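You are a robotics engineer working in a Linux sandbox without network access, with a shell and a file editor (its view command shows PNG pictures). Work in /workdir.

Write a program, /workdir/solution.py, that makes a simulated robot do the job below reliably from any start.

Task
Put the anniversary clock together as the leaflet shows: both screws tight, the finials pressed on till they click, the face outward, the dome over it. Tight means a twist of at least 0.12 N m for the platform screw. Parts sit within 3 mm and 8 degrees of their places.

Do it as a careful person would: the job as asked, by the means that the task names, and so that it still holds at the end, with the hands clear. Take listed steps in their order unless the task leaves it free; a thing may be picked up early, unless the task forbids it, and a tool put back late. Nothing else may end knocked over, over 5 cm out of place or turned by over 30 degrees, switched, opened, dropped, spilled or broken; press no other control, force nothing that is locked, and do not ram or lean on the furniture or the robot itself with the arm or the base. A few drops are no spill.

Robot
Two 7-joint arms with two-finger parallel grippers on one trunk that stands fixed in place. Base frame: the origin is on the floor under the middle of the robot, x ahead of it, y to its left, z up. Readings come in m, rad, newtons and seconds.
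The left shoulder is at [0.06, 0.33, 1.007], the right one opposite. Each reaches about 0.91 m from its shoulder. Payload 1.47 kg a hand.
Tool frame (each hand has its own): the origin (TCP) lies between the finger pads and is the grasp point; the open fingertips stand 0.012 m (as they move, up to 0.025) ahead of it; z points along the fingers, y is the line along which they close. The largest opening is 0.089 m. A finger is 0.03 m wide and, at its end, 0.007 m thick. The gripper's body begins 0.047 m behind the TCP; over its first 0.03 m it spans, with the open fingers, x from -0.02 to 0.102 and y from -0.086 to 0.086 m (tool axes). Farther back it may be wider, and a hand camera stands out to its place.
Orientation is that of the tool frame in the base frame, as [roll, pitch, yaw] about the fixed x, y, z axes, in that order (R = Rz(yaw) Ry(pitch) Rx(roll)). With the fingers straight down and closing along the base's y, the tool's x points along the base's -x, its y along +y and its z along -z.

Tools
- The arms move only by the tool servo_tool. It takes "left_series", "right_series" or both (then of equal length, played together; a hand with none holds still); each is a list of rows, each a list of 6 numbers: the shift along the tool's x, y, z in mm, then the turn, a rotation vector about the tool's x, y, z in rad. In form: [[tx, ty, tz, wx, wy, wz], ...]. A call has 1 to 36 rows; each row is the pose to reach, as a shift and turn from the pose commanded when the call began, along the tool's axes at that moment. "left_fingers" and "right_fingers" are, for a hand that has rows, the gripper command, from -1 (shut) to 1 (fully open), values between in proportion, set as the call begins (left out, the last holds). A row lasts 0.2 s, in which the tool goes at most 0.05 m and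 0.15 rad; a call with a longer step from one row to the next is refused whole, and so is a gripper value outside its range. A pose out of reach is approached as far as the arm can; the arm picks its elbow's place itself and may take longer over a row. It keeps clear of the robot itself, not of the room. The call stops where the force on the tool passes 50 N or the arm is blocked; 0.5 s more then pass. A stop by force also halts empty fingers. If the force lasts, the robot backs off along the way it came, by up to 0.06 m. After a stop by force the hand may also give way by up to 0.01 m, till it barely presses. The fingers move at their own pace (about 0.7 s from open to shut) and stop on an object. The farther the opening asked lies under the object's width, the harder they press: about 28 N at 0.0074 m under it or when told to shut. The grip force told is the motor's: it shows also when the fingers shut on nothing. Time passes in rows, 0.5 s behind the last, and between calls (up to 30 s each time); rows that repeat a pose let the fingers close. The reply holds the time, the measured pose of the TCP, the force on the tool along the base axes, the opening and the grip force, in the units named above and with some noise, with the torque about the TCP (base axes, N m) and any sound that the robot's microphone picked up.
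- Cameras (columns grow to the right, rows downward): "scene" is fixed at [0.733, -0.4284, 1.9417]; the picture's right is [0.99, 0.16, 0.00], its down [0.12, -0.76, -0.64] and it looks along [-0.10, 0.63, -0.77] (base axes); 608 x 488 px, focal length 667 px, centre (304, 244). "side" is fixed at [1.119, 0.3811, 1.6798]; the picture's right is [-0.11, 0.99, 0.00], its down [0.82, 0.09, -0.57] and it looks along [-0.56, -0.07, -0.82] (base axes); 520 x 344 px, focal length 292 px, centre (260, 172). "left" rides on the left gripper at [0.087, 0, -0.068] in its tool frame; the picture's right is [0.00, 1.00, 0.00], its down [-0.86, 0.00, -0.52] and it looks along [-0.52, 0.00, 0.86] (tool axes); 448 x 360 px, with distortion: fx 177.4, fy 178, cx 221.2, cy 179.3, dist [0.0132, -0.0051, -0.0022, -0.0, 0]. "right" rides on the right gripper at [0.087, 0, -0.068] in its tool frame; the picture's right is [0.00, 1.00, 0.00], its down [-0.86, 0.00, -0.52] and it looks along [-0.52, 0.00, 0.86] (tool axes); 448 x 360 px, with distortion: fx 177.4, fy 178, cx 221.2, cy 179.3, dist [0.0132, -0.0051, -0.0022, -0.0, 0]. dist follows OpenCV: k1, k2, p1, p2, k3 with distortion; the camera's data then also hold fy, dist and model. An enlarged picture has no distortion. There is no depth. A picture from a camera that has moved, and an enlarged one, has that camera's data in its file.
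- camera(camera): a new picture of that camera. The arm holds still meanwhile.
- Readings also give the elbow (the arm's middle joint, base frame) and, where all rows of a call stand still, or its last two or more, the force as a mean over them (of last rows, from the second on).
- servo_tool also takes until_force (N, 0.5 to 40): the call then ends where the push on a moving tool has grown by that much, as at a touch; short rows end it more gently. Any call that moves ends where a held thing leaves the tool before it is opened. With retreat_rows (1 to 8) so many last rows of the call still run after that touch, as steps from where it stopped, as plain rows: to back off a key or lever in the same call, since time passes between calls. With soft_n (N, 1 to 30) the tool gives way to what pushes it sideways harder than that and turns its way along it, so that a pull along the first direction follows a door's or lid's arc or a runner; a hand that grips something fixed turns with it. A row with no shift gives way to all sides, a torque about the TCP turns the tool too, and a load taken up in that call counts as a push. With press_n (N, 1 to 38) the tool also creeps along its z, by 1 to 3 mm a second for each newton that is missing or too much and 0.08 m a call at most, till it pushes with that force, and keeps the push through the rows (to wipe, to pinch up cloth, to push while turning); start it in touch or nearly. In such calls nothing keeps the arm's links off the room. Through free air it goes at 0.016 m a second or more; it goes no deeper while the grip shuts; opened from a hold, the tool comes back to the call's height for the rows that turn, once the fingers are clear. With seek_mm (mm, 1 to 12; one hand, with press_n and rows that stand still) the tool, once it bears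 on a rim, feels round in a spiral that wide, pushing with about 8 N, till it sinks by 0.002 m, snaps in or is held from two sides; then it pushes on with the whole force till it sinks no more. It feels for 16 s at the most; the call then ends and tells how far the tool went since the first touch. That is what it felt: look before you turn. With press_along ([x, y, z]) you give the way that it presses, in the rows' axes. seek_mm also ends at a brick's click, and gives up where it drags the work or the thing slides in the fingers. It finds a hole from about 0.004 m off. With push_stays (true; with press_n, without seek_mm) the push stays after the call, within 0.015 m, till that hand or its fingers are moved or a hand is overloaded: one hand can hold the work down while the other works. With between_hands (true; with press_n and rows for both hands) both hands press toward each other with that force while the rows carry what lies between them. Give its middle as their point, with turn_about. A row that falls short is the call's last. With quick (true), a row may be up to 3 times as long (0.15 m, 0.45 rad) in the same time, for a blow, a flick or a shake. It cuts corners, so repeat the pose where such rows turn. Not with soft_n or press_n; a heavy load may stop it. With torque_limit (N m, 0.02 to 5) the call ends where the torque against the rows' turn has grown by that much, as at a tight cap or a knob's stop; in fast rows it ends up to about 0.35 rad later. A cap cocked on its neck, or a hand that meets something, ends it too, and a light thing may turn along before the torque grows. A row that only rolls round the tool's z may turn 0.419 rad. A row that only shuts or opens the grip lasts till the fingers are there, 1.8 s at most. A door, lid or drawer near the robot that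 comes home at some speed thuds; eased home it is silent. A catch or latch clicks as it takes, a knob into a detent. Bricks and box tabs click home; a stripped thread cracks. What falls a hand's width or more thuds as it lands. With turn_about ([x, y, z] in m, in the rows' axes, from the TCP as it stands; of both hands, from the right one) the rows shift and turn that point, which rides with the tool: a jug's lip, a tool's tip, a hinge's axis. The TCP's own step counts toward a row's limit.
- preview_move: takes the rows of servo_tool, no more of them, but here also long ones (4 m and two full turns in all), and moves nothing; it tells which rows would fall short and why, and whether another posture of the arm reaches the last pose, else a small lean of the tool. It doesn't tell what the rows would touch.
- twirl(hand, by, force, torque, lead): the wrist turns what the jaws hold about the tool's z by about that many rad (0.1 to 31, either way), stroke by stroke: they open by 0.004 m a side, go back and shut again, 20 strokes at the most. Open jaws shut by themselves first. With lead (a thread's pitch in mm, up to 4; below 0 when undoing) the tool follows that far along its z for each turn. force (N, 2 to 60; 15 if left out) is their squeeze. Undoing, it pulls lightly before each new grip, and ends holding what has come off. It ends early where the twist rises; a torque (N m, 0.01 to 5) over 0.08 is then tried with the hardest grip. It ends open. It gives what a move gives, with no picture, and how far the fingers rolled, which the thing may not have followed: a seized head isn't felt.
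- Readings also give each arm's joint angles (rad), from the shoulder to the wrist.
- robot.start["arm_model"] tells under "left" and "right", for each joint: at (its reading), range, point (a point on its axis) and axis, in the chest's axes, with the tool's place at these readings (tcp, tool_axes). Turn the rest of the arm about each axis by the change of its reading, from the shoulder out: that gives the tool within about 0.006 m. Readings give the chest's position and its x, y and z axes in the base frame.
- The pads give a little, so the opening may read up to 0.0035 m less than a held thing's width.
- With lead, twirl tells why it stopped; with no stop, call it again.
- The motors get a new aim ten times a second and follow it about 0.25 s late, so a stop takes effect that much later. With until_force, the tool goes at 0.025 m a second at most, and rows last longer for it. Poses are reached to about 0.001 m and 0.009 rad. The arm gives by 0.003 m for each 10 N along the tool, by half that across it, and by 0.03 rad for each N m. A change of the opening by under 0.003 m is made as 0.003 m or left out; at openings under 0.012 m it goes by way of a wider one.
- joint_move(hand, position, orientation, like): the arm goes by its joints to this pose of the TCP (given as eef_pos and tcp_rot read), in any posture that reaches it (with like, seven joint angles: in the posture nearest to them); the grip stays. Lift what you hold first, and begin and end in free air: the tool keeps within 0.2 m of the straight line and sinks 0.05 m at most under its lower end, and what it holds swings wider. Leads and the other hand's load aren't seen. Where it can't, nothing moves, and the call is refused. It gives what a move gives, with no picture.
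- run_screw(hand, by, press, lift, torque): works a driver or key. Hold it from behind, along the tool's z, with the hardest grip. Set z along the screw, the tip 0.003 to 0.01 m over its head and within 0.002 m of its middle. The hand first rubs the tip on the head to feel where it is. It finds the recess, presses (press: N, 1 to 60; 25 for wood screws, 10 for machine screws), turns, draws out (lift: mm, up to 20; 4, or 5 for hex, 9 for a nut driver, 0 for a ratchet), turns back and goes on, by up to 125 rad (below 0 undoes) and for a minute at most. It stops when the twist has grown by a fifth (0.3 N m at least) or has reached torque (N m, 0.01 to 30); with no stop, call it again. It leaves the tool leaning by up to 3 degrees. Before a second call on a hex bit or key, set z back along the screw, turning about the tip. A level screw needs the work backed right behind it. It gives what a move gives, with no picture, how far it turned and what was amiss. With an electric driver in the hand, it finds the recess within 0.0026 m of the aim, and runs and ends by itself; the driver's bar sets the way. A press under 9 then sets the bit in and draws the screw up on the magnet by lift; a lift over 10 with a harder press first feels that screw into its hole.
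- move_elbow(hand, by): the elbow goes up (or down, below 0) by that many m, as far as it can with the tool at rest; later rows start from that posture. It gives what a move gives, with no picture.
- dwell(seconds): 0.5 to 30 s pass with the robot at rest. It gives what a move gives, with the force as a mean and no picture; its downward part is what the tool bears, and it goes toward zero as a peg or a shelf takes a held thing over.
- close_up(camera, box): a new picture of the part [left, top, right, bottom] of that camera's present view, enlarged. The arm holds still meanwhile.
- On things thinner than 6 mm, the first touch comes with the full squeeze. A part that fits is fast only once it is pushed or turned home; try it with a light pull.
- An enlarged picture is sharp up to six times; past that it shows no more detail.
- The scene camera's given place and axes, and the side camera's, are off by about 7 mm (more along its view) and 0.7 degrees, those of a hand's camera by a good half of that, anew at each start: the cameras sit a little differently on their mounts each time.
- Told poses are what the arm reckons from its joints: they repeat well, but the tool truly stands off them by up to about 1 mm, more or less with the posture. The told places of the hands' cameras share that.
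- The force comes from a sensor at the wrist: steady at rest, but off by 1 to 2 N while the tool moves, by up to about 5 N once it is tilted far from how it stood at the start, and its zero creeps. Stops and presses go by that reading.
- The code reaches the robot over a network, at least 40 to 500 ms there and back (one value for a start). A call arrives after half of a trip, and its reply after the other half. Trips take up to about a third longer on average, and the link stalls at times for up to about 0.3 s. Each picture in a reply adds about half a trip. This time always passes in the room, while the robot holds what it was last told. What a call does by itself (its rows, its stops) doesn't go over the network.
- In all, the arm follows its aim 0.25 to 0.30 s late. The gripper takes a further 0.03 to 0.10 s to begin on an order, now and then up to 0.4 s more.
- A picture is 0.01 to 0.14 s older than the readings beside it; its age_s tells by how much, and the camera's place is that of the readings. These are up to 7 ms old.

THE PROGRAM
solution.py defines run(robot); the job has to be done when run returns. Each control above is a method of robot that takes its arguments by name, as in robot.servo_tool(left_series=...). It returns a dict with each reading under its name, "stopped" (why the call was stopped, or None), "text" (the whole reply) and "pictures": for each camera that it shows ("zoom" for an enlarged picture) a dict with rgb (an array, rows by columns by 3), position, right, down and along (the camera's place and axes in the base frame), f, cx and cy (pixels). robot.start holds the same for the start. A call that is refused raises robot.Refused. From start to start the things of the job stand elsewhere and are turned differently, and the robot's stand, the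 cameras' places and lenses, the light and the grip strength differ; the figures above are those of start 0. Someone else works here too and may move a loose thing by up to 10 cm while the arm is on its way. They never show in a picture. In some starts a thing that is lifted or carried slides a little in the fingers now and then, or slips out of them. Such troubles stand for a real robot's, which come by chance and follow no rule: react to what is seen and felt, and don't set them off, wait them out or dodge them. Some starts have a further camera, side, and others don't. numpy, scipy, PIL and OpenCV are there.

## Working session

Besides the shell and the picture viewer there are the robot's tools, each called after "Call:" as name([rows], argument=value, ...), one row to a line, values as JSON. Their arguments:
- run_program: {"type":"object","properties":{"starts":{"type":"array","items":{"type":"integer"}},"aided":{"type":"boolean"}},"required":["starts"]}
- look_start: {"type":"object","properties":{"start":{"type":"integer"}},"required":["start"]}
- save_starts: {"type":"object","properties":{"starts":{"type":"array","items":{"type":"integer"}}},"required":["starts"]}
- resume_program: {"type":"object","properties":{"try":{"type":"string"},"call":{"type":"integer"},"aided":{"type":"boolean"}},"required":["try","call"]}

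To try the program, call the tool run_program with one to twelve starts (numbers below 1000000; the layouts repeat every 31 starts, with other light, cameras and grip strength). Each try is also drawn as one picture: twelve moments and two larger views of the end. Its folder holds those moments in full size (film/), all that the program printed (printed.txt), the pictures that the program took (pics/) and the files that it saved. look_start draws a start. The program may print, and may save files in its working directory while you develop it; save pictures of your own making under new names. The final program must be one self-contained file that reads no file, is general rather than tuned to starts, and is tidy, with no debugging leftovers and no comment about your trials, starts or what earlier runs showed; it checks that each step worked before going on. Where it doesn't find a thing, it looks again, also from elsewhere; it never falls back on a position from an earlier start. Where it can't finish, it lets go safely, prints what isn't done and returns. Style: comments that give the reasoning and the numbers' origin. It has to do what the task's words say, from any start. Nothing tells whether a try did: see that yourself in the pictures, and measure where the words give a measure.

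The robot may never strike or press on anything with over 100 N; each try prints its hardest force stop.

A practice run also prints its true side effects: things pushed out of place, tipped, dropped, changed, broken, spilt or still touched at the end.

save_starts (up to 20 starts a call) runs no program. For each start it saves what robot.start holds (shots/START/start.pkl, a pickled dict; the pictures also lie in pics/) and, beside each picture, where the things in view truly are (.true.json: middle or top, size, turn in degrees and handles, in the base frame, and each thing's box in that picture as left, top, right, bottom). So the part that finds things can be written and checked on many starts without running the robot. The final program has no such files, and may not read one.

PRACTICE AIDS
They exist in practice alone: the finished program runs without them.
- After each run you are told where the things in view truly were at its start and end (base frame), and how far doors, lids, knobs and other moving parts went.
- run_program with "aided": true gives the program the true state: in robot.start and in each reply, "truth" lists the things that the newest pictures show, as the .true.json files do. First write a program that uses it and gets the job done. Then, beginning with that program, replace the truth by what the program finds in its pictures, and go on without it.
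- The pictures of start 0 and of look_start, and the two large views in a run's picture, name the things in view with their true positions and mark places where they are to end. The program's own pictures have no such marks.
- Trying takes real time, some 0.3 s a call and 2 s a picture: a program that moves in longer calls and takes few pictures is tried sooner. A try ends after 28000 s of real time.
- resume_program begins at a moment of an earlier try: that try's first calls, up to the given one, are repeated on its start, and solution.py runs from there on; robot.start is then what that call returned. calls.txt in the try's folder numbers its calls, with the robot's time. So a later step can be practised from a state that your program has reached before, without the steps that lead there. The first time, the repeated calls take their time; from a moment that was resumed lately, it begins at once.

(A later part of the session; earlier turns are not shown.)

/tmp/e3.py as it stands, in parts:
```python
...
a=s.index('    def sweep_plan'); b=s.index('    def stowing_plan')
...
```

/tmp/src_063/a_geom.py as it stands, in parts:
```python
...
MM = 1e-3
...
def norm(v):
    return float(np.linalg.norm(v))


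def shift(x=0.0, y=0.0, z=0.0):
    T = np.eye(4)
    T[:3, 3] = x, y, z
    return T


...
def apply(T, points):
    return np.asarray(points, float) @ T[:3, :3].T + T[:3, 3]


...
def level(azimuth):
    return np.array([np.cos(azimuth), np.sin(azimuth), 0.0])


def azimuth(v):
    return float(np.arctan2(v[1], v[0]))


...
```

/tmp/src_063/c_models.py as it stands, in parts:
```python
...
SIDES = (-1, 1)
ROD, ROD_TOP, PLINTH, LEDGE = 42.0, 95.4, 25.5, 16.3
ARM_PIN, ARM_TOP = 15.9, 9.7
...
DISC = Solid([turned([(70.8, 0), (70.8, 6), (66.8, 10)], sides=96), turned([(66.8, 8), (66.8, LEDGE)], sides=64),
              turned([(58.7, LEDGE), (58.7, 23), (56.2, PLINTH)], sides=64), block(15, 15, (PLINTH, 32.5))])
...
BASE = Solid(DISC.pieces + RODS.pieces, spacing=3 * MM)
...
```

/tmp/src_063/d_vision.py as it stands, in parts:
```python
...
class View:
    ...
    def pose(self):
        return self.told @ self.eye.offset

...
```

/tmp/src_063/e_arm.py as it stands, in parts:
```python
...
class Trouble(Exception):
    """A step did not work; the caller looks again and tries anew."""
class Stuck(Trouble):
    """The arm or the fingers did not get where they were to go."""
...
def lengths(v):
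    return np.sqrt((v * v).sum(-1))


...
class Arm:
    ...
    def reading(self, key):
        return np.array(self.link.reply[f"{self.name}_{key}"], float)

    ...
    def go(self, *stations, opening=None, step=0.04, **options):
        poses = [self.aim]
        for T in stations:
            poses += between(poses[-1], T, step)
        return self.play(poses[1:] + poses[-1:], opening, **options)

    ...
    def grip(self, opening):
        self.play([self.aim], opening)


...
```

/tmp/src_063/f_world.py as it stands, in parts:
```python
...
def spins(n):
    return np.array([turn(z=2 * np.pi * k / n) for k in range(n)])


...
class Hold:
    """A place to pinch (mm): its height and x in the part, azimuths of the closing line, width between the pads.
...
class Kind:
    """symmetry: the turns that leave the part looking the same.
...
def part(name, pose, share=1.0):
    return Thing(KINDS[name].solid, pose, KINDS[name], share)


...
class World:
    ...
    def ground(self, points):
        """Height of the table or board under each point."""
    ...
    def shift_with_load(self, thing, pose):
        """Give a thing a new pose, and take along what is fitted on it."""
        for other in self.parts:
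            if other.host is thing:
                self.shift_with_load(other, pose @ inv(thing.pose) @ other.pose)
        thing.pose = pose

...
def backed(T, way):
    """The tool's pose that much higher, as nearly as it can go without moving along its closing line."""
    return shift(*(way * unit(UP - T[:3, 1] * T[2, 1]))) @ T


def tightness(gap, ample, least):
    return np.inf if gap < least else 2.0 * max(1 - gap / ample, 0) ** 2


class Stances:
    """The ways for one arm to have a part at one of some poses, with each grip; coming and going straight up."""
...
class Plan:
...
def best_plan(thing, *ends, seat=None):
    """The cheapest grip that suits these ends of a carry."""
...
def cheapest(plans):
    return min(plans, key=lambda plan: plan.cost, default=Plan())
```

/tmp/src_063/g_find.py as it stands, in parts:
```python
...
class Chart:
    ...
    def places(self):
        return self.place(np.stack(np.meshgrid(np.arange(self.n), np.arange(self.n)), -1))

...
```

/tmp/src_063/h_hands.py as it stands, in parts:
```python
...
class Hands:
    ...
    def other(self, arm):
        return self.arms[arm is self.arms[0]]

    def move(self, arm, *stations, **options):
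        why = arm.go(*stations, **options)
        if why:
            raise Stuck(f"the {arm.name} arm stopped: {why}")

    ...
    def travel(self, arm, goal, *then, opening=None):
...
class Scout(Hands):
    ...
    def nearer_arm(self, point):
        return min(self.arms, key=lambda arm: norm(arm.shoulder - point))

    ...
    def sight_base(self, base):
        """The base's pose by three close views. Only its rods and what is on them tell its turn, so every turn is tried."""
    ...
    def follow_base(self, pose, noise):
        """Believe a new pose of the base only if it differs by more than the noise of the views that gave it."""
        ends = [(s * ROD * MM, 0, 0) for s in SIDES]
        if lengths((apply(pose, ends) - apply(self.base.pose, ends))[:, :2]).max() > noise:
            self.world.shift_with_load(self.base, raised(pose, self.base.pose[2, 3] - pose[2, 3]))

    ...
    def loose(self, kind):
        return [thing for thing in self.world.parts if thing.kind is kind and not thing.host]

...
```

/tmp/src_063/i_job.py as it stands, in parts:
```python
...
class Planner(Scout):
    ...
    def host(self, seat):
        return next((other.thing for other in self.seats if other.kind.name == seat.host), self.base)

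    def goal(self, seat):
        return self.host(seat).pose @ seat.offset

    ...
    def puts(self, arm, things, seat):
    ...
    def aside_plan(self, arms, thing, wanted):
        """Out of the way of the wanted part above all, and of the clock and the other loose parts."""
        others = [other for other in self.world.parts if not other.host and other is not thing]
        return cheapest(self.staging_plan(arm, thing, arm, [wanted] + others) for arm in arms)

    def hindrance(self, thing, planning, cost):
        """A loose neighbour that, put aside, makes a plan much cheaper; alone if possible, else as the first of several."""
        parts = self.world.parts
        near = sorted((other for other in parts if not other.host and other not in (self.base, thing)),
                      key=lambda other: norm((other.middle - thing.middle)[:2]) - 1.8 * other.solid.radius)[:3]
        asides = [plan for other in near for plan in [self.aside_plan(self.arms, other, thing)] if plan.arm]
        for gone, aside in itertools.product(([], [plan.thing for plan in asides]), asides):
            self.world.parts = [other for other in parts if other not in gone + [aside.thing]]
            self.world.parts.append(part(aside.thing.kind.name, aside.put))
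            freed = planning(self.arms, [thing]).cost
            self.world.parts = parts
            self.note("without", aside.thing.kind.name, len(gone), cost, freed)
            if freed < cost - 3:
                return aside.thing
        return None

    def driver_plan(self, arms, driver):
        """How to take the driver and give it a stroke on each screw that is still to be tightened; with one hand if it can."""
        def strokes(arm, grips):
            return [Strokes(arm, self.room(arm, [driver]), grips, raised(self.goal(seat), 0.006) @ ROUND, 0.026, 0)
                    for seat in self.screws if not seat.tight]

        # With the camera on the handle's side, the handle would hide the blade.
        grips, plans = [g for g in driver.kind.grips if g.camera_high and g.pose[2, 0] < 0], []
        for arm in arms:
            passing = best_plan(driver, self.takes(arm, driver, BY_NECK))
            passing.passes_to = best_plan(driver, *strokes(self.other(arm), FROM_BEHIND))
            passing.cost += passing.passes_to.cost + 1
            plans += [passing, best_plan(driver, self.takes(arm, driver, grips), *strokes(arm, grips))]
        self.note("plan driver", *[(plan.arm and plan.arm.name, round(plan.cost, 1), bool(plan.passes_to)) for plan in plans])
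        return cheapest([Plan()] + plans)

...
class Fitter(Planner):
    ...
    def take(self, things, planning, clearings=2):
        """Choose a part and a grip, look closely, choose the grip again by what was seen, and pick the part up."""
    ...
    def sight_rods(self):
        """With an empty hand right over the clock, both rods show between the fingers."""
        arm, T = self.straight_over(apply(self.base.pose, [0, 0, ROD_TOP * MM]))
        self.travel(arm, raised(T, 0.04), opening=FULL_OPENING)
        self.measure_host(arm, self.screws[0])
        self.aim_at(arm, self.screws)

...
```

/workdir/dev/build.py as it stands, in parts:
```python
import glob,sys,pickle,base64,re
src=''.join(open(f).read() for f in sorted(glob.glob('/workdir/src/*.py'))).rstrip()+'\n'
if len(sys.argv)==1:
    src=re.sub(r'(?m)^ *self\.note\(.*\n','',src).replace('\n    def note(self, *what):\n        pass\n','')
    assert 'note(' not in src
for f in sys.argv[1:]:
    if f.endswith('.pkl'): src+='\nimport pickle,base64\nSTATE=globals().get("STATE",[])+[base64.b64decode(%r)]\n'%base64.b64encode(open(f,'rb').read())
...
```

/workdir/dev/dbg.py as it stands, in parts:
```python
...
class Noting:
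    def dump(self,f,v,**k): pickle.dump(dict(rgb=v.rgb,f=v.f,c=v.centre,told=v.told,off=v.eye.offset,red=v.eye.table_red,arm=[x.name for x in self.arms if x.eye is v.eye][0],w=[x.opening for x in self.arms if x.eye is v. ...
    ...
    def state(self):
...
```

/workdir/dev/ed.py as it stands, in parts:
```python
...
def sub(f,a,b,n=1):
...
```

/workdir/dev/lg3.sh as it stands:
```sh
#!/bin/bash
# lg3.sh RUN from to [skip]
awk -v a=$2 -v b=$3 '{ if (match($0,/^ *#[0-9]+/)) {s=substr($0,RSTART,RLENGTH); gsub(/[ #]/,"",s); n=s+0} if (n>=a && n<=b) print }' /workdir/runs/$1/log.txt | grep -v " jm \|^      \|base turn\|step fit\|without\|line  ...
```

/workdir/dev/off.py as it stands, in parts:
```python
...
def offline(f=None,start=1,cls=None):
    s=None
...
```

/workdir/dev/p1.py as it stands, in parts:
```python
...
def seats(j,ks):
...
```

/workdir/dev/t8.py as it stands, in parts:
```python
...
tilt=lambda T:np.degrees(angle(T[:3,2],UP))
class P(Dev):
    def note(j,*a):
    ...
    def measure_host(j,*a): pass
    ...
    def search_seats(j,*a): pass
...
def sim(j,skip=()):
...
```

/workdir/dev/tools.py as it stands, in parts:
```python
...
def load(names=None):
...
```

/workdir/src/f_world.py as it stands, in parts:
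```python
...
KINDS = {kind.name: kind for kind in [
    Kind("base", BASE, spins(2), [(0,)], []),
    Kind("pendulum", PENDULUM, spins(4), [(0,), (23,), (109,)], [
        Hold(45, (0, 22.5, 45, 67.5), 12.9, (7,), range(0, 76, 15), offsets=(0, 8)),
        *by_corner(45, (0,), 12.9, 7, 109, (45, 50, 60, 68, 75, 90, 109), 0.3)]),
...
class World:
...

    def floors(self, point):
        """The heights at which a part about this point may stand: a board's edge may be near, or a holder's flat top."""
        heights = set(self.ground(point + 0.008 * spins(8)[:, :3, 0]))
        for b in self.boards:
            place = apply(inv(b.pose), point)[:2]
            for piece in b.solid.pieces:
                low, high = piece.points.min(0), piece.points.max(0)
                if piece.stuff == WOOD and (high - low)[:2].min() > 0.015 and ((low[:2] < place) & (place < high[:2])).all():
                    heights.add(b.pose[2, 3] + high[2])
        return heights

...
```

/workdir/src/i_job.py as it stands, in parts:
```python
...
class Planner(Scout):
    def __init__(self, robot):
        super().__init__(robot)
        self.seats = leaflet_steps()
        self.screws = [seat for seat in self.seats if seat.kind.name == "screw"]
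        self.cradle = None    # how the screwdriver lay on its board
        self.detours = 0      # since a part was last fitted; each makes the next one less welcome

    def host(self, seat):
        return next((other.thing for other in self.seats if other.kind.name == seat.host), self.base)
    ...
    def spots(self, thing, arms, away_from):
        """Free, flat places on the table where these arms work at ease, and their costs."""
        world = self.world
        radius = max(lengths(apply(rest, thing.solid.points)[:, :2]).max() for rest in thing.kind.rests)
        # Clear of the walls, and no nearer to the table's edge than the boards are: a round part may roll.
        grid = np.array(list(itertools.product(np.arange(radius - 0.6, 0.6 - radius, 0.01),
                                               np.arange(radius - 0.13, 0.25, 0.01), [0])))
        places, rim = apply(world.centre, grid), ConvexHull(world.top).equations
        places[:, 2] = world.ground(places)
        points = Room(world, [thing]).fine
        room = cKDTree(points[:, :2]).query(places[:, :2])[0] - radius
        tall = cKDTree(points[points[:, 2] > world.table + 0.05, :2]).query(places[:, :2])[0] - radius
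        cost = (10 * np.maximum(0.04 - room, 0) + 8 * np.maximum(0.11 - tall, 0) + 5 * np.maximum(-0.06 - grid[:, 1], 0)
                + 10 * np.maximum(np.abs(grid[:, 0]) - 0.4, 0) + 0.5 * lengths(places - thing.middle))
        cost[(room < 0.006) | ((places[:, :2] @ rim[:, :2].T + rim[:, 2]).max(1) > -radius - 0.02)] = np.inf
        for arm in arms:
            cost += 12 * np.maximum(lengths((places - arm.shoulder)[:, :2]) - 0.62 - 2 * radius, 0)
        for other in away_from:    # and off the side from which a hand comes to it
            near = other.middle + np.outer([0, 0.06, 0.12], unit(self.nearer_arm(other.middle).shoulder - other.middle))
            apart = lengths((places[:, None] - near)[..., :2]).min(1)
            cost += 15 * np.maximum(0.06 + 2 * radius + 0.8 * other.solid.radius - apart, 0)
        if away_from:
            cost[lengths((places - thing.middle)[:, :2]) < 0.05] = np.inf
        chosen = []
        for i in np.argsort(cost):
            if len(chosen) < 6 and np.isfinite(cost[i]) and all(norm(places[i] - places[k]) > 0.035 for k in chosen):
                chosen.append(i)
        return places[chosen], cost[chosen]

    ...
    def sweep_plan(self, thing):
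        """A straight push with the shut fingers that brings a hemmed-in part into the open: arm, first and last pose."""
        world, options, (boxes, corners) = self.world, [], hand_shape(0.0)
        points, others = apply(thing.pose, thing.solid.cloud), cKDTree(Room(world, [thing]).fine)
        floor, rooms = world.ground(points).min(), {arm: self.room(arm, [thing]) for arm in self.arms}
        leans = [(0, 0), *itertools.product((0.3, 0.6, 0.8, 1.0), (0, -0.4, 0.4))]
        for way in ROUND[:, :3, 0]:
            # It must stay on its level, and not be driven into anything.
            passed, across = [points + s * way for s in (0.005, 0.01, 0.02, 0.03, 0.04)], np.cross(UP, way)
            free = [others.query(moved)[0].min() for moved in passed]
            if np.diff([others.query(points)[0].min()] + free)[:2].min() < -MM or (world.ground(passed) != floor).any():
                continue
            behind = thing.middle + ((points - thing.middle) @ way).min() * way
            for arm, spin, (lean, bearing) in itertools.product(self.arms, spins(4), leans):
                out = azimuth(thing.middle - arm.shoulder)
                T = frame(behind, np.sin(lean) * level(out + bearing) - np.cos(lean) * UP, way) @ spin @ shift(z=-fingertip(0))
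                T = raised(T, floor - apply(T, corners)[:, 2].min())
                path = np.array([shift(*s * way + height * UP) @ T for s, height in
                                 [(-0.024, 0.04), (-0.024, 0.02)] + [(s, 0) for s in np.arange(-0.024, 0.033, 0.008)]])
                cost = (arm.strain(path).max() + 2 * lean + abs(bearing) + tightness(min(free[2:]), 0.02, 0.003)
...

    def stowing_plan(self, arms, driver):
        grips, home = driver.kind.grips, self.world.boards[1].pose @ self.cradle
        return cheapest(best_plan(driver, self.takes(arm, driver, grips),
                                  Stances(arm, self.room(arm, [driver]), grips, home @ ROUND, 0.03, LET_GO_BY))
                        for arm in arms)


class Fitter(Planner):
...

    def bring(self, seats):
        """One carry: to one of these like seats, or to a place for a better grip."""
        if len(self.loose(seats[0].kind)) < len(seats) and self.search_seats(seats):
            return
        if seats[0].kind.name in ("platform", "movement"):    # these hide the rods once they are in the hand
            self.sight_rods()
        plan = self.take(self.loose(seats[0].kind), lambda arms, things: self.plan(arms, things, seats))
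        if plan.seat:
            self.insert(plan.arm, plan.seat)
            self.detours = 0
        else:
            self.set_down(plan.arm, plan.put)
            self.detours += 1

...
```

View /workdir/runs/063_start26/film.png

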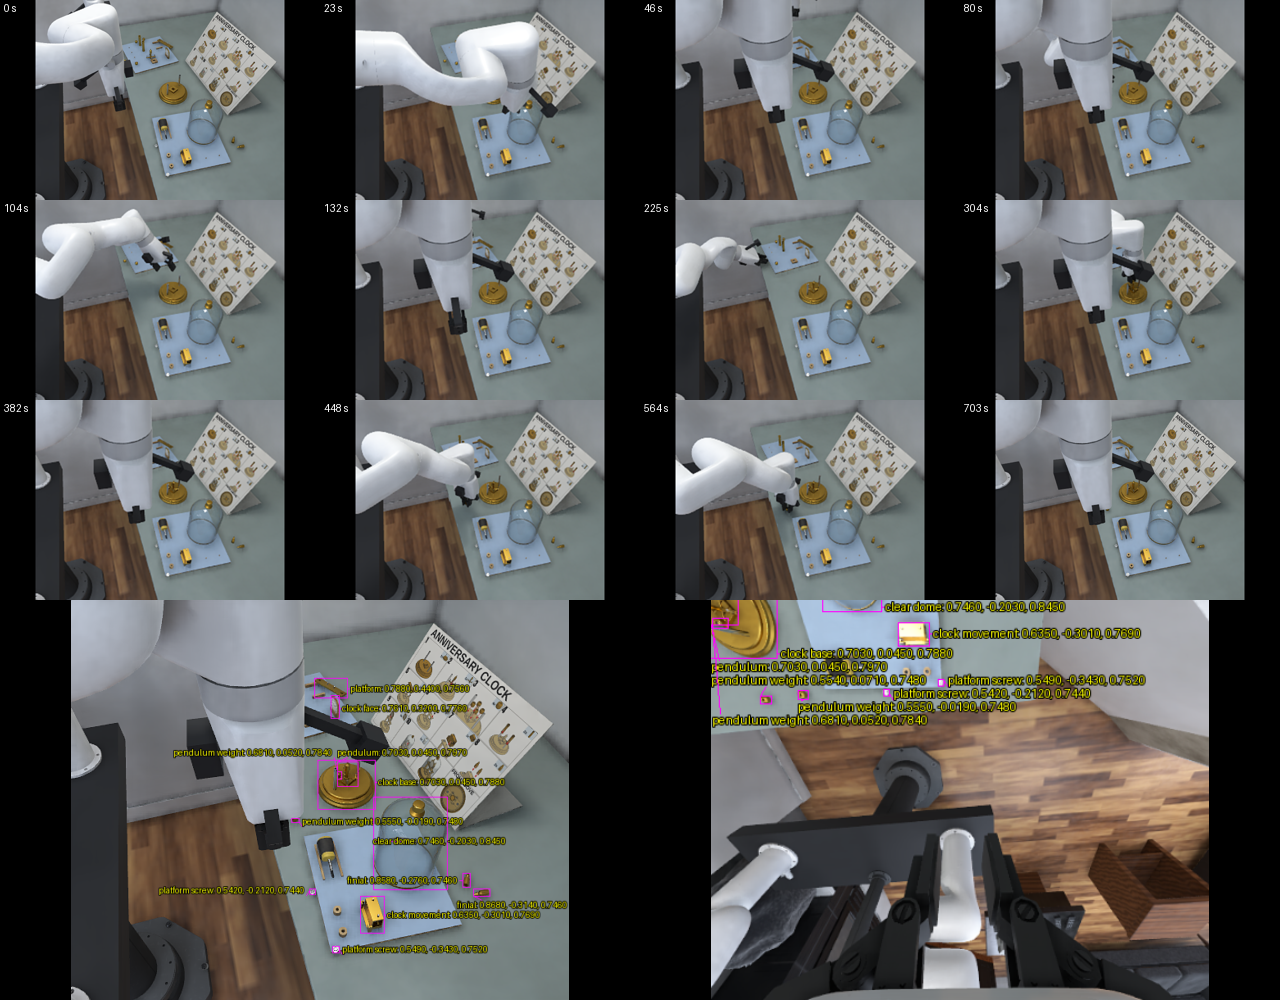

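```bash
cd /workdir; cat > /tmp/e1.py <<'E'
exec(open('/workdir/dev/ed.py').read())
sub('f_world','''    Kind("base", BASE, spins(2), [(0,)], []),
''','''    Kind("base", BASE, spins(2), [(0,)], [
        Hold(60, range(0, 360, 30), 8, (7,), (30, 45, 60), offsets=(0,), x=s * ROD) for s in SIDES]),
''')
sub('f_world','''    def floors(self, point):
''','''    def from_edge(self, points):
        """How far within the table's edge points lie."""
        rim = ConvexHull(self.top).equations
        return -(points[..., :2] @ rim[:, :2].T + rim[:, 2]).max(-1)

    def floors(self, point):
''')
sub('i_job','''        places, rim = apply(world.centre, grid), ConvexHull(world.top).equations
''','''        places = apply(world.centre, grid)
''')
sub('i_job','''((places[:, :2] @ rim[:, :2].T + rim[:, 2]).max(1) > -radius - 0.02)]''','''(world.from_edge(places) < radius + 0.02)]''')
sub('i_job','''            # It must stay on its level, and not be driven into anything.
''','''            # It must stay on its level, not be driven into anything, and have room to roll out.
''')
sub('i_job','''            if np.diff([others.query(points)[0].min()] + free)[:2].min() < -MM or (world.ground(passed) != floor).any():
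''','''            if (np.diff([others.query(points)[0].min()] + free)[:2].min() < -MM or (world.ground(passed) != floor).any()
                    or world.from_edge(thing.middle + 0.15 * way) < 0):
''')
sub('i_job','''        self.detours = 0      # since a part was last fitted; each makes the next one less welcome
''','''        self.detours = 0      # since a part was last fitted; each makes the next one less welcome
        self.leeway = 0.04    # the base may yet be slid that far; it drifts a little too, and must end within 5 cm
''')
sub('i_job','''    def stowing_plan(self, arms, driver):
''','''    def drawing_plan(self):
        """Fingers that point down reach a weight's pin up to 0.69 m from the shoulder, and a rod up to 0.70 m.

        A base that stands farther out is slid nearer by one of its rods.
        """
        base, arm = self.base, self.nearer_arm(self.base.middle)
        out, rods = (base.middle - arm.shoulder) * [1, 1, 0], apply(base.pose, [(s * ROD * MM, 0, 0) for s in SIDES])
        beyond = max(norm(out) + np.hypot(ARM_PIN, ARM_PIN) * MM - 0.69, lengths((rods - arm.shoulder)[:, :2]).max() - 0.70)
        length, room, plans = min(beyond + 0.03, self.leeway), self.room(arm, [base]), []
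        for aside in (0, 0.3, -0.3, 0.6, -0.6) if beyond > 0 and length > 0.01 else ():
            poses = base.pose, shift(*-length * level(azimuth(out) + aside)) @ base.pose
            plans.append(best_plan(base, *(Stances(arm, room, base.kind.grips, T[None], 0.04, 0.02) for T in poses)))
            plans[-1].cost += 3 * abs(aside) + tightness(room.tree.query(apply(poses[1], DISC.points))[0].min(), 0.04, 0.005)
        return cheapest([Plan()] + plans)

    def stowing_plan(self, arms, driver):
''')
sub('i_job','''    def bring(self, seats):
        """One carry: to one of these like seats, or to a place for a better grip."""
        if len(self.loose(seats[0].kind)) < len(seats) and self.search_seats(seats):
            return
        if seats[0].kind.name in ("platform", "movement"):    # these hide the rods once they are in the hand
            self.sight_rods()
        plan = self.take(self.loose(seats[0].kind), lambda arms, things: self.plan(arms, things, seats))
''','''    def draw_near(self):
        plan = self.drawing_plan()
        if not plan.arm:
            return
        arm, base, way = plan.arm, self.base, shift(*(plan.put - plan.taken)[:3, 3])
        self.travel(arm, *(backed(base.pose @ plan.grip.pose, up) for up in (0.04, 0.02)), opening=plan.grip.width + plan.spare)
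        self.measure_host(arm, self.seats[0])
        self.move(arm, base.pose @ plan.grip.pose, step=3 * MM, until_force=4)
        arm.grip(0)
        if abs(arm.opening - plan.grip.width) > 2 * MM:
            raise Stuck("the fingers have missed the base's rod")
        before = arm.pose
        arm.go(way @ arm.aim, step=2 * MM, until_force=12)    # the empty base slides under 3 N
        self.note("drawn", plan.cost, self.link.reply["stopped"], (arm.pose - before)[:3, 3] * 1000, arm.reading("force"))
        self.world.shift_with_load(base, shift(*(arm.pose - before)[:2, 3]) @ base.pose)
        self.leeway -= norm((arm.pose - before)[:2, 3])
        arm.grip(plan.grip.width + plan.spare)
        self.move(arm, backed(arm.aim, 0.01), backed(arm.aim, 0.04), step=0.015)
        self.follow_base(self.sight_base(base)[0], 0)

    def bring(self, seats):
        """One carry: to one of these like seats, or to a place for a better grip."""
        kind = seats[0].kind
        if len(self.loose(kind)) < len(seats) and self.search_seats(seats):
            return
        if kind.name == "pendulum":
            self.draw_near()
        if kind.name in ("platform", "movement"):    # these hide the rods once they are in the hand
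            self.sight_rods()
        if not any(best_plan(None, self.puts(arm, self.loose(kind), seat)).arm for arm in self.arms for seat in seats):
            raise Trouble(f"no hand reaches the {kind.name}'s place")
        plan = self.take(self.loose(kind), lambda arms, things: self.plan(arms, things, seats))
''')
E
python /tmp/e1.py; grep -n "ARM_PIN" src/c_models.py | head -2; cat dev/t8.py; grep -n "def shift\|def level\|def raised" -A3 src/a_geom.py
```

```text
6:ARM_PIN, ARM_TOP = 15.9, 9.7
22:    *[pin((x * ARM_PIN, y * ARM_PIN), ARM_TOP, 23, 1.9) for x in SIDES for y in SIDES]])
# offline planning over saved survey states
import warnings; warnings.simplefilter('ignore')
import os
exec(open('/workdir/dev/off.py').read()); VERBOSE=0
tilt=lambda T:np.degrees(angle(T[:3,2],UP))
class P(Dev):
    def note(j,*a):
        if a[0]=="meeting": print(" meet",a[1].round(),a[2].round(1),"%.1f"%a[3],end="")
    def examine(j,arm,thing):
        j.take_post(arm,thing.middle,thing.solid.radius,()); return []
    def pick(j,plan,views):
        j.last=plan; G=plan.taken@plan.grip.pose; j.travel(plan.arm,backed(G,.04),G,backed(G,.04),opening=plan.grip.width+plan.spare+.01); plan.arm.grip(plan.grip.width); plan.arm.held=plan.thing,inv(plan.grip.pose); plan.arm.plan=plan
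    def sight_blade(j,arm): pass
    def feel_hold(j,arm): pass
    def sight_offer(j,plan,pose): print(' FLIP',end=''); return pose
    def grasp(j,plan,pose):
        plan.arm.go(pose@plan.grip.pose); plan.arm.grip(plan.grip.width); plan.arm.held=plan.thing,inv(plan.grip.pose); plan.arm.plan=plan
    def carry(j,arm,pose,h):
        G=pose@inv(arm.held[1]); j.travel(arm,raised(G,h),G,raised(G,.04)); arm.held=None
    def set_down(j,arm,pose,look=True):
        p=j.last; th=p.thing; j.carry(arm,pose,.03)
        if th.solid is SCREWDRIVER and pose is p.taken: return
        print(' %s %s%.1f(t%.0f>%.0f h%.0f %s)'%(th.kind.name[:6],arm.name[0],p.cost,tilt(th.pose),tilt(pose),1000*(apply(pose,th.solid.points)[:,2].min()-j.world.ground(pose[:3,3])),(pose[:2,3]*1000).round()),end='')
        th.pose=pose; m=th.middle
        if p.grip.rough: print('ROUGH',end='')
        if p.grip.rough and th.solid is PLATFORM and .19<pose[2,2]<.9: th.pose=shift(*m[:2],j.world.ground(m))@turn(z=azimuth(pose[:3,0]))@th.kind.rests[0]
        if th.solid is WEIGHT: th.pose=raised(pose,j.world.ground(m)-apply(pose,th.solid.points)[:,2].min())
    def insert(j,arm,seat):
        p=j.last; j.carry(arm,p.put,seat.clear+.025)
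        if p.cost>3: print(' %s %s%.1f'%(seat.kind.name[:4],arm.name[0],p.cost),end='')
        p.thing.pose=raised(p.put,-seat.release); p.thing.host=j.host(seat); seat.thing=p.thing
    def measure_host(j,*a): pass
    def aim_at(j,*a): pass
    def search_seats(j,*a): pass
    def press_home(j,seat): seat.snug=True
    def run_down(j,seat): seat.snug=True
    def drive(j,arm,seat,start):
        if seat is j.screws[0]: print(' drv %s%.1f'%(arm.name[0],j.last.cost),end='')
        held=arm.held; j.carry(arm,start,.04); arm.held=held; seat.tight=True
_route=route
def route(arm,room,goal,opening,ample):
    way=_route(arm,room,goal,opening,ample)
    if not way: print(' noway%.0f'%(1000*ample),end='')
    return way
def sim(j,skip=()):
    if os.environ.get("UPTO"): j.seats=j.seats[:int(os.environ["UPTO"])]
    out=[]
    for words,act in iter(lambda:next(j.undone(),None),None):
        out.append(words)
        if out.count(words)>5: print(' LOOP',words,end=''); return
        try: act()
        except Trouble as t:
            for a in j.arms: a.held=None
            print(' **%s: %s**'%(words,t),end=''); pickle.dump(j.state(),open('/tmp/fail_%d_%s.pkl'%(s,words.split()[2]),'wb'))
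            if 'tighten' in words:
                for q in j.screws: q.tight=True
                continue
            if 'fit' not in words: return
            seat=act.args[0][0]; L=j.loose(seat.kind); th=L[0] if L else part(seat.kind.name,np.eye(4)); print((th.middle*1000).round(),'t%.0f'%tilt(th.pose),end='')
            th.pose=j.goal(seat); th.host=j.host(seat); seat.thing=th
def with_truth_rest(j,s):
    for p in j.world.parts:
        x=min([x for x in truth(s) if NAMES.get(x['name'])==p.kind.name],key=lambda x:norm(p.middle-x['centre']),default=None)
        if not x or p.solid is SCREWDRIVER or norm(p.middle-x['centre'])>.015: continue
        if p.kind.name=='screw' and x['tilt'] in(0,180): p.pose=shift(*x['centre'][:2],j.world.ground(x['centre']))@p.kind.rests[2*bool(x['tilt'])]
        elif x['tilt']==0: p.pose=upright(p.pose); p.pose=shift(*(np.array(x['centre'])-p.middle)*[0,0,1])@p.pose if p.kind.name in('face','platform') else p.pose
if __name__=='__main__':
  for s in map(int,sys.argv[1:]):
    j=offline('/workdir/dev/states/%d.pkl'%s,s,P); with_truth_rest(j,s); t0=time.time(); print(s,end=':'); sim(j); print('  %.0fs'%(time.time()-t0),flush=True)
40:def shift(x=0.0, y=0.0, z=0.0):
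41-    T = np.eye(4)
42-    T[:3, 3] = x, y, z
43-    return T
--
53:def raised(T, height):
54-    return shift(z=height) @ T
55-
56-
--
92:def level(azimuth):
93-    return np.array([np.cos(azimuth), np.sin(azimuth), 0.0])
94-
95-
```

```bash
cd /workdir; export OMP_NUM_THREADS=1 OPENBLAS_NUM_THREADS=1; python dev/build.py dev/dbg.py KEEP=1 MAXT=12; cat > /tmp/d2.py <<'E'
__name__='x'; exec(open('/workdir/dev/t8.py').read())
def draw_near(j):
    p=j.drawing_plan()
    if p.arm:
        print(' DRAW %.1f'%p.cost,((p.put-p.taken)[:2,3]*1000).round(),'lean %.0f'%tilt(p.grip.pose),p.grip.point,end=''); G=p.taken@p.grip.pose; j.travel(p.arm,backed(G,.04),G,p.put@p.grip.pose,backed(p.put@p.grip.pose,.04),opening=.028); j.leeway-=norm((p.put-p.taken)[:2,3]); j.world.shift_with_load(j.base,p.put)
P.draw_near=draw_near
for r in sys.argv[1:]:
    s=int(r.split('start')[1]); f=sorted(glob.glob('/workdir/runs/%s/n*_examine_pendulum0.pkl'%r))[0]
    j=offline(f,1,P); t0=time.time(); print(r,end=':'); sim(j); print('  %.0fs'%(time.time()-t0),flush=True)
E
(python /tmp/d2.py 063_start26 > /tmp/o26.txt 2>&1 &); timeout 550 python /tmp/d2.py 063_start20; sleep 20; cat /tmp/o26.txt
```

```text
3259 lines
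063_start20: DRAW 0.7 [-37.  16.] lean 150 [-0.04  0.    0.06] weight l5.4(t90>90 h0 [602. 230.]) screw r3.5(t1>0 h0 [571. -42.]) meet [ 680. -120.  879.] [-0.   0.7  0.7] -0.8 drv l3.2 meet [ 680. -120.  879.] [-0.   0.7  0.7] -0.8 finial r6.7(t90>90 h0 [583. -18.]) fini r3.3 face l9.5(t5>5 h1 [673. 319.])ROUGH  144s
```

```bash
sleep 30; cat /tmp/o26.txt
```

```text
(no output)
```

```bash
sleep 60; cat /tmp/o26.txt; ps aux | grep d2.py | head -3
```

```text
063_start26: DRAW 0.7 [-37.  16.] lean 150 [-0.04  0.    0.06] platfo l9.0(t13>0 h0 [766. 180.]) screw r7.7(t46>0 h0 [552. -26.]) meet [ 680. -120.  880.] [-0.   0.7  0.7] -0.7 drv l3.2 meet [ 680. -120.  880.] [-0.   0.7  0.7] -0.7 screwd l3.0(t82>83 h0 [653. 597.]) face l8.0(t3>3 h1 [675. 366.])ROUGH finial r9.6(t90>90 h0 [575.  -9.]) dome r2.1(t0>0 h0 [ 617. -443.]) finial r7.6(t90>90 h0 [546. -17.]) screwd l1.5(t83>82 h1 [ 589. -200.])  235s
agent    16260  0.0  0.0   4320  2632 ?        S    01:33   0:00 grep d2.py
```

```bash
cd /workdir; export OMP_NUM_THREADS=1 OPENBLAS_NUM_THREADS=1; cat > /tmp/d3.py <<'E'
__name__='x'; exec(open('/workdir/dev/t8.py').read())
def note(j,*a):
    if a[0]=='plan': p=a[-1]; print('\n  plan',a[1],a[2],'%.1f'%a[3],p.arm and p.arm.name,'%.1f'%p.cost,bool(p.seat),p.thing and (p.thing.middle*1000).round(),p.arm and (p.put[:2,3]*1000).round(),end='')
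    elif a[0] in('without','sweep'): print('\n ',a,end='')
P.note=note
r='063_start26'; s=26; f=sorted(glob.glob('/workdir/runs/%s/n*_examine_pendulum0.pkl'%r))[0]
j=offline(f,1,P); j.world.shift_with_load(j.base,shift(-.037,.016)@j.base.pose); j.leeway=0
for seat in j.seats:
    if seat.kind.name=='finial': break
    th=j.loose(seat.kind)[0]; th.pose=j.goal(seat); th.host=j.host(seat); seat.thing=th; seat.snug=seat.tight=True
    if seat.kind.name=='movement': th.pose=min((th.pose@T for T in spins(2)),key=lambda T:-T[:3,1]@[-1,0,0]*-1)
for p in j.world.parts:
    if not p.host: print(p.kind.name,(p.middle*1000).round(),round(tilt(p.pose)),p.pose[:3,2].round(2))
pickle.dump(j.state(),open('/tmp/s26fin.pkl','wb'))
sim(j)
E
timeout 550 python /tmp/d3.py
```

```text
base [665.  61. 788.] 0 [ 0. -0.  1.]
dome [ 746. -204.  845.] 0 [0. 0. 1.]
screwdriver [ 594. -153.  762.] 82 [0.09 0.99 0.13]
finial [ 857. -277.  746.] 90 [0.64 0.77 0.01]
finial [ 867. -314.  746.] 90 [-1.    0.06 -0.01]
face [762. 319. 777.] 3 [-0.04 -0.01  1.  ]

  plan finial left 0.2 right 9.6 False [ 867. -314.  746.] [575.  -9.]
  plan finial left 0.2 right 9.6 False [ 867. -314.  746.] [575.  -9.]
  plan finial left 0.2 right 6.7 False [ 867. -314.  746.] [573.  -6.]
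  ('without', 'dome', 0, np.float64(9.590045980190443), np.float64(6.729715148017814))
  plan finial left 0.2 right 9.6 False [ 867. -314.  746.] [575.  -9.]
  ('without', 'screwdriver', 0, np.float64(9.590045980190443), np.float64(9.590045980190443))
  plan finial left 0.2 right 6.7 False [ 867. -314.  746.] [573.  -6.]
  ('without', 'dome', 2, np.float64(9.590045980190443), np.float64(6.729715148017814))
  plan finial left 0.2 right 6.4 False [ 867. -314.  746.] [575.  -9.]
  ('without', 'screwdriver', 2, np.float64(9.590045980190443), np.float64(6.442452495198477)) screwd l3.0(t82>83 h0 [653. 597.])
  plan finial left 0.2 right 9.6 False [ 867. -314.  746.] [575.  -9.]
  plan finial left 0.2 right 9.6 False [ 867. -314.  746.] [575.  -9.]
  plan finial left 0.2 right 6.7 False [ 867. -314.  746.] [573.  -6.]
  ('without', 'dome', 0, np.float64(9.590045980190443), np.float64(6.729715148017814))
  plan finial left 0.2 right 9.6 False [ 867. -314.  746.] [575.  -9.]
  ('without', 'face', 0, np.float64(9.590045980190443), np.float64(9.590045980190443))
  plan finial left 0.2 right 6.7 False [ 867. -314.  746.] [573.  -6.]
  ('without', 'dome', 2, np.float64(9.590045980190443), np.float64(6.729715148017814))
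  plan finial left 0.2 right 6.4 False [ 867. -314.  746.] [575.  -9.]
  ('without', 'face', 2, np.float64(9.590045980190443), np.float64(6.442452495198477)) face l8.0(t3>3 h1 [675. 366.])ROUGH
  plan finial left 0.2 right 9.6 False [ 867. -314.  746.] [575.  -9.]
  plan finial left 0.2 right 9.6 False [ 867. -314.  746.] [575.  -9.] finial r9.6(t90>90 h0 [575.  -9.])
  plan finial left 0.2 left 2.5 True [562. -17. 746.] [651.  51.]
  plan finial left 0.2 left 2.5 True [562. -17. 746.] [651.  51.]
  plan finial left 0.5 None inf False None None
  plan finial left 0.5 None inf False None None
  plan finial left 0.5 right 7.6 False [ 857. -277.  746.] [546. -17.]
  ('without', 'dome', 0, inf, np.float64(7.636444603636832)) dome r2.1(t0>0 h0 [ 617. -443.])
  plan finial left 0.5 right 7.6 False [ 857. -277.  746.] [546. -17.]
  plan finial left 0.5 right 7.6 False [ 857. -277.  746.] [546. -17.]
  plan finial left 0.5 right 7.6 False [ 857. -277.  746.] [546. -17.]
  ('without', 'dome', 0, np.float64(7.636444603636832), np.float64(7.636444603636832))
  plan finial left 0.5 right 7.6 False [ 857. -277.  746.] [546. -17.]
  ('without', 'face', 0, np.float64(7.636444603636832), np.float64(7.636444603636832))
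  plan finial left 0.5 right 7.6 False [ 857. -277.  746.] [546. -17.]
  ('without', 'screwdriver', 0, np.float64(7.636444603636832), np.float64(7.636444603636832))
  plan finial left 0.5 right 7.6 False [ 857. -277.  746.] [546. -17.]
  ('without', 'dome', 3, np.float64(7.636444603636832), np.float64(7.636444603636832))
  plan finial left 0.5 right 7.6 False [ 857. -277.  746.] [546. -17.]
  ('without', 'face', 3, np.float64(7.636444603636832), np.float64(7.636444603636832))
  plan finial left 0.5 right 7.6 False [ 857. -277.  746.] [546. -17.]
  ('without', 'screwdriver', 3, np.float64(7.636444603636832), np.float64(7.636444603636832)) finial r7.6(t90>90 h0 [546. -17.])
  plan finial left 0.5 left 2.4 True [562. -17. 746.] [681.  67.]
  plan finial left 0.5 left 2.4 True [562. -17. 746.] [681.  67.]
  plan face left 0.6 left 0.8 True [675. 365. 778.] [659.  72.]
  plan face left 0.6 left 0.8 True [675. 365. 778.] [659.  72.]
  plan dome left 0.5 right 0.7 True [ 617. -443.  837.] [665.  61.]
  plan dome left 0.5 right 0.7 True [ 617. -443.  837.] [665.  61.] screwd l1.5(t83>82 h1 [ 589. -200.])
```

```bash
cd /workdir; export OMP_NUM_THREADS=1 OPENBLAS_NUM_THREADS=1; cat > /tmp/e2.py <<'E'
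exec(open('/workdir/dev/ed.py').read())
s=open('/workdir/src/i_job.py').read(); a=s.index('        parts = self.world.parts\n        near = sorted'); b=s.index('    def driver_plan')
sub('i_job',s[a:b],'''        def apart(other):
            return norm((other.middle - thing.middle)[:2]) - 1.8 * other.solid.radius

        parts = self.world.parts
        near = sorted((other for other in parts if not other.host and other not in (self.base, thing)), key=apart)[:3]
        asides = [plan for other in near if apart(other) < 0.2 for plan in [self.aside_plan(self.arms, other, thing)] if plan.arm]
        for moves in [[plan] for plan in asides] + [asides] * (len(asides) > 1):
            self.world.parts = [other for other in parts if all(other is not plan.thing for plan in moves)]
            self.world.parts += [part(plan.thing.kind.name, plan.put) for plan in moves]
            freed = planning(self.arms, [thing]).cost
            self.world.parts = parts
            self.note("without", moves[0].thing.kind.name, len(moves), cost, freed)
            if freed < cost - (2.5 if len(moves) == 1 else 3):
                return moves[0].thing
        return None

''')
sub('i_job','(2.5 if len(moves) == 1 else 3)','3')
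E
python /tmp/e2.py; cat dev/build.py; ls runs/063_start20/n0* | head -30 | tr '\n' ' '; sed -n 95,125p runs/063_start20/calls.txt | cut -c1-100
```

```text
import glob,sys,pickle,base64,re
src=''.join(open(f).read() for f in sorted(glob.glob('/workdir/src/*.py'))).rstrip()+'\n'
if len(sys.argv)==1:
    src=re.sub(r'(?m)^ *self\.note\(.*\n','',src).replace('\n    def note(self, *what):\n        pass\n','')
    assert 'note(' not in src
for f in sys.argv[1:]:
    if f.endswith('.pkl'): src+='\nimport pickle,base64\nSTATE=globals().get("STATE",[])+[base64.b64decode(%r)]\n'%base64.b64encode(open(f,'rb').read())
    elif '=' in f: src+='\n'+f+'\n'
    else: src+='\n\n'+open(f).read()
compile(src,'solution.py','exec'); open('/workdir/solution.py','w').write(src); print(len(src.splitlines()),'lines')
runs/063_start20/n0096_pan0.jpg runs/063_start20/n0096_pan0.pkl runs/063_start20/n0096_pan1.jpg runs/063_start20/n0096_pan1.pkl runs/063_start20/n0096_pan2.jpg runs/063_start20/n0096_pan2.pkl runs/063_start20/n0096_pan3.jpg runs/063_start20/n0096_pan3.pkl runs/063_start20/n0096_pan4.jpg runs/063_start20/n0096_pan4.pkl runs/063_start20/n0096_pan5.jpg runs/063_start20/n0096_pan5.pkl runs/063_start20/n0112_baseturn_bit0.jpg runs/063_start20/n0112_baseturn_bit0.pkl runs/063_start20/n0112_baseturn_bit1.jpg runs/063_start20/n0112_baseturn_bit1.pkl runs/063_start20/n0112_baseturn_bit2.jpg runs/063_start20/n0112_baseturn_bit2.pkl runs/063_start20/n0140_examine_pendulum0.jpg runs/063_start20/n0140_examine_pendulum0.pkl runs/063_start20/n0140_examine_pendulum1.jpg runs/063_start20/n0140_examine_pendulum1.pkl runs/063_start20/n0144_lastlook_pendulum0.jpg runs/063_start20/n0144_lastlook_pendulum0.pkl runs/063_start20/n0153_inhand_pendulum0.jpg runs/063_start20/n0153_inhand_pendulum0.pkl runs/063_start20/n0155_host_base0.jpg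 runs/063_start20/n0155_host_base0.pkl runs/063_start20/n0164_confirm_pendulum0.jpg runs/063_start20/n0164_confirm_pendulum0.pkl 95 55.8 s close_up
96 56.1 s close_up
97 75.3 s joint_move
98 76.2 s servo_tool
99 78.3 s joint_move
100 80.6 s joint_move
101 82.1 s servo_tool
102 82.2 s close_up
103 82.5 s close_up
104 85.1 s joint_move
105 86.0 s servo_tool
106 86.1 s close_up
107 86.4 s close_up
108 87.6 s servo_tool
109 89.3 s joint_move
110 90.6 s servo_tool
111 90.8 s close_up
112 91.0 s close_up
113 94.1 s joint_move
114 95.0 s servo_tool
115 97.2 s joint_move
116 99.3 s joint_move
117 100.8 s servo_tool
118 101.0 s close_up
119 102.3 s servo_tool
120 104.7 s joint_move
121 105.8 s servo_tool
122 105.9 s close_up
123 106.2 s close_up
124 107.7 s joint_move
125 109.0 s joint_move
```

```bash
cd /workdir; python - <<'E'
import pickle
pickle.dump(pickle.load(open('runs/063_start20/n0140_examine_pendulum0.pkl','rb'))['world'],open('/tmp/s20.pkl','wb'))
E
python dev/build.py dev/dbg.py KEEP=1 MAXT=3 "SKIP=('weight','pillar','platform','screw','movement','finial','face','dome')" /tmp/s20.pkl
```

```text
3266 lines
```

Call:
resume_program(try="063_start20", call=140)

```text
start 20: the program ran to its end; ended at 282 s after 160 calls; force stops 0; side effects: none; picture: runs/064_start20/film.png
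truly, at the start (base frame, m): clock base middle [0.691, 0.063, 0.788], turned -118.0 degrees; pendulum middle [0.706, 0.253, 0.779], turned 103.0 degrees; pendulum weight middle [0.566, 0.241, 0.756], turned 82.0 degrees; pendulum weight middle [0.656, 0.499, 0.748], turned 15.0 degrees; pendulum weight middle [0.582, 0.413, 0.756], turned 96.0 degrees; pendulum weight middle [0.606, 0.521, 0.748], turned -2.0 degrees; pillar middle [0.645, 0.427, 0.781], turned -91.0 degrees; pillar middle [0.645, 0.367, 0.781], turned -91.0 degrees; platform middle [0.814, 0.418, 0.752], turned 12.0 degrees; clock movement middle [0.658, -0.199, 0.769], turned 73.0 degrees; clock face middle [0.749, 0.261, 0.776], turned -91.0 degrees; clear dome middle [0.799, -0.18, 0.845], turned -85.0 degrees; platform screw middle [0.738, -0.363, 0.744], turned -101.0 degrees; finial middle [0.608, -0.345, 0.754], turned -141.0 degrees; finial middle [0.743, -0.291, 0.754], turned -77.0 degrees; stubby screwdriver middle [0.59, -0.16, 0.764], turned -90.0 degrees
truly, at the end (base frame, m): clock base middle [0.664, 0.07, 0.788], turned -133.0 degrees; pendulum middle [0.665, 0.07, 0.797], turned 47.0 degrees; pendulum weight middle [0.566, 0.241, 0.756], turned 82.0 degrees; pendulum weight middle [0.656, 0.499, 0.748], turned 15.0 degrees; pendulum weight middle [0.582, 0.413, 0.756], turned 96.0 degrees; pendulum weight middle [0.606, 0.521, 0.748], turned -2.0 degrees; pillar middle [0.645, 0.427, 0.781], turned -91.0 degrees; pillar middle [0.645, 0.367, 0.781], turned -91.0 degrees; platform middle [0.814, 0.418, 0.752], turned 12.0 degrees; clock movement middle [0.658, -0.199, 0.769], turned 73.0 degrees; clock face middle [0.749, 0.261, 0.776], turned -91.0 degrees; clear dome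 middle [0.799, -0.18, 0.845], turned -85.0 degrees; platform screw middle [0.658, -0.073, 0.744], turned 115.0 degrees; platform screw middle [0.738, -0.363, 0.744], turned -101.0 degrees; finial middle [0.608, -0.345, 0.754], turned -141.0 degrees; finial middle [0.743, -0.291, 0.754], turned -77.0 degrees
While trying to fit the pendulum (1 to go): the base is not where it was.
The clock is put together.
calls 300 t 282 real 167
```

```bash
cd /workdir; W=170 dev/lg3.sh 064_start20 0 1000; ls runs/064_start20/*.jpg | tr '\n' ' '
```

```text
#145 host base [689.8 62.3 786.4] tilt 0.0 0.8548 [-0.01 0.31 0.01 0.19 -0.08 -1.95]
#148 drawn 0.6518 None [-36.9 14.4 0. ] [ 2.1 -1.8 -0.1]
TROUBLE the base is not where it was 'bring', 'draw_near', 'sight_base']
#250 survey table 0.7387 
#262 plan pendulum left 0.0045 left 0.0906 direct [ 0. 0. 62.94 -612.89 -3081.23 0. ]
#272 examine pendulum [704.8 252.4 778.5] tilt 0.0 0.8678
#272 plan pendulum left 0.0045 left 0.0561 direct [ 0. -0. 62.94 -2221.44 -2221.44 0. ]
#277 last look pendulum [704.8 252.2 778.7] tilt 0.0 0.8081 0.8117
#280 grip pendulum 0.0129 0.0129 [-0.29 -0.34 -0.23 1.36 4.21 -1.29]
#286 in hand pendulum [663.4 70.1 815. ] tilt 0.4 0.7108 [-0.28 0.11 -0.57 -6.22 -2.11 2.62]
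#288 host base [663.4 69.6 786.4] tilt 0.0 0.808 [ 0.01 0.18 0.01 0.2 -0.1 1.42]
#291 lowered True [ 0.35 -0.35 1.03] [-0.1 -0.1 0.6]
#295 confirm pendulum [663.7 69.8 795.2] tilt 0.4 0.6587 [-0.25 -0.07 -0.19 -6.52 -1.26 -8.26]
runs/064_start20/n0145_host_base0.jpg runs/064_start20/n0250_pan0.jpg runs/064_start20/n0250_pan1.jpg runs/064_start20/n0250_pan2.jpg runs/064_start20/n0250_pan3.jpg runs/064_start20/n0250_pan4.jpg runs/064_start20/n0250_pan5.jpg runs/064_start20/n0262_baseturn_bit0.jpg runs/064_start20/n0262_baseturn_bit1.jpg runs/064_start20/n0262_baseturn_bit2.jpg runs/064_start20/n0272_examine_pendulum0.jpg runs/064_start20/n0272_examine_pendulum1.jpg runs/064_start20/n0277_lastlook_pendulum0.jpg runs/064_start20/n0286_inhand_pendulum0.jpg runs/064_start20/n0288_host_base0.jpg runs/064_start20/n0295_confirm_pendulum0.jpg 
```

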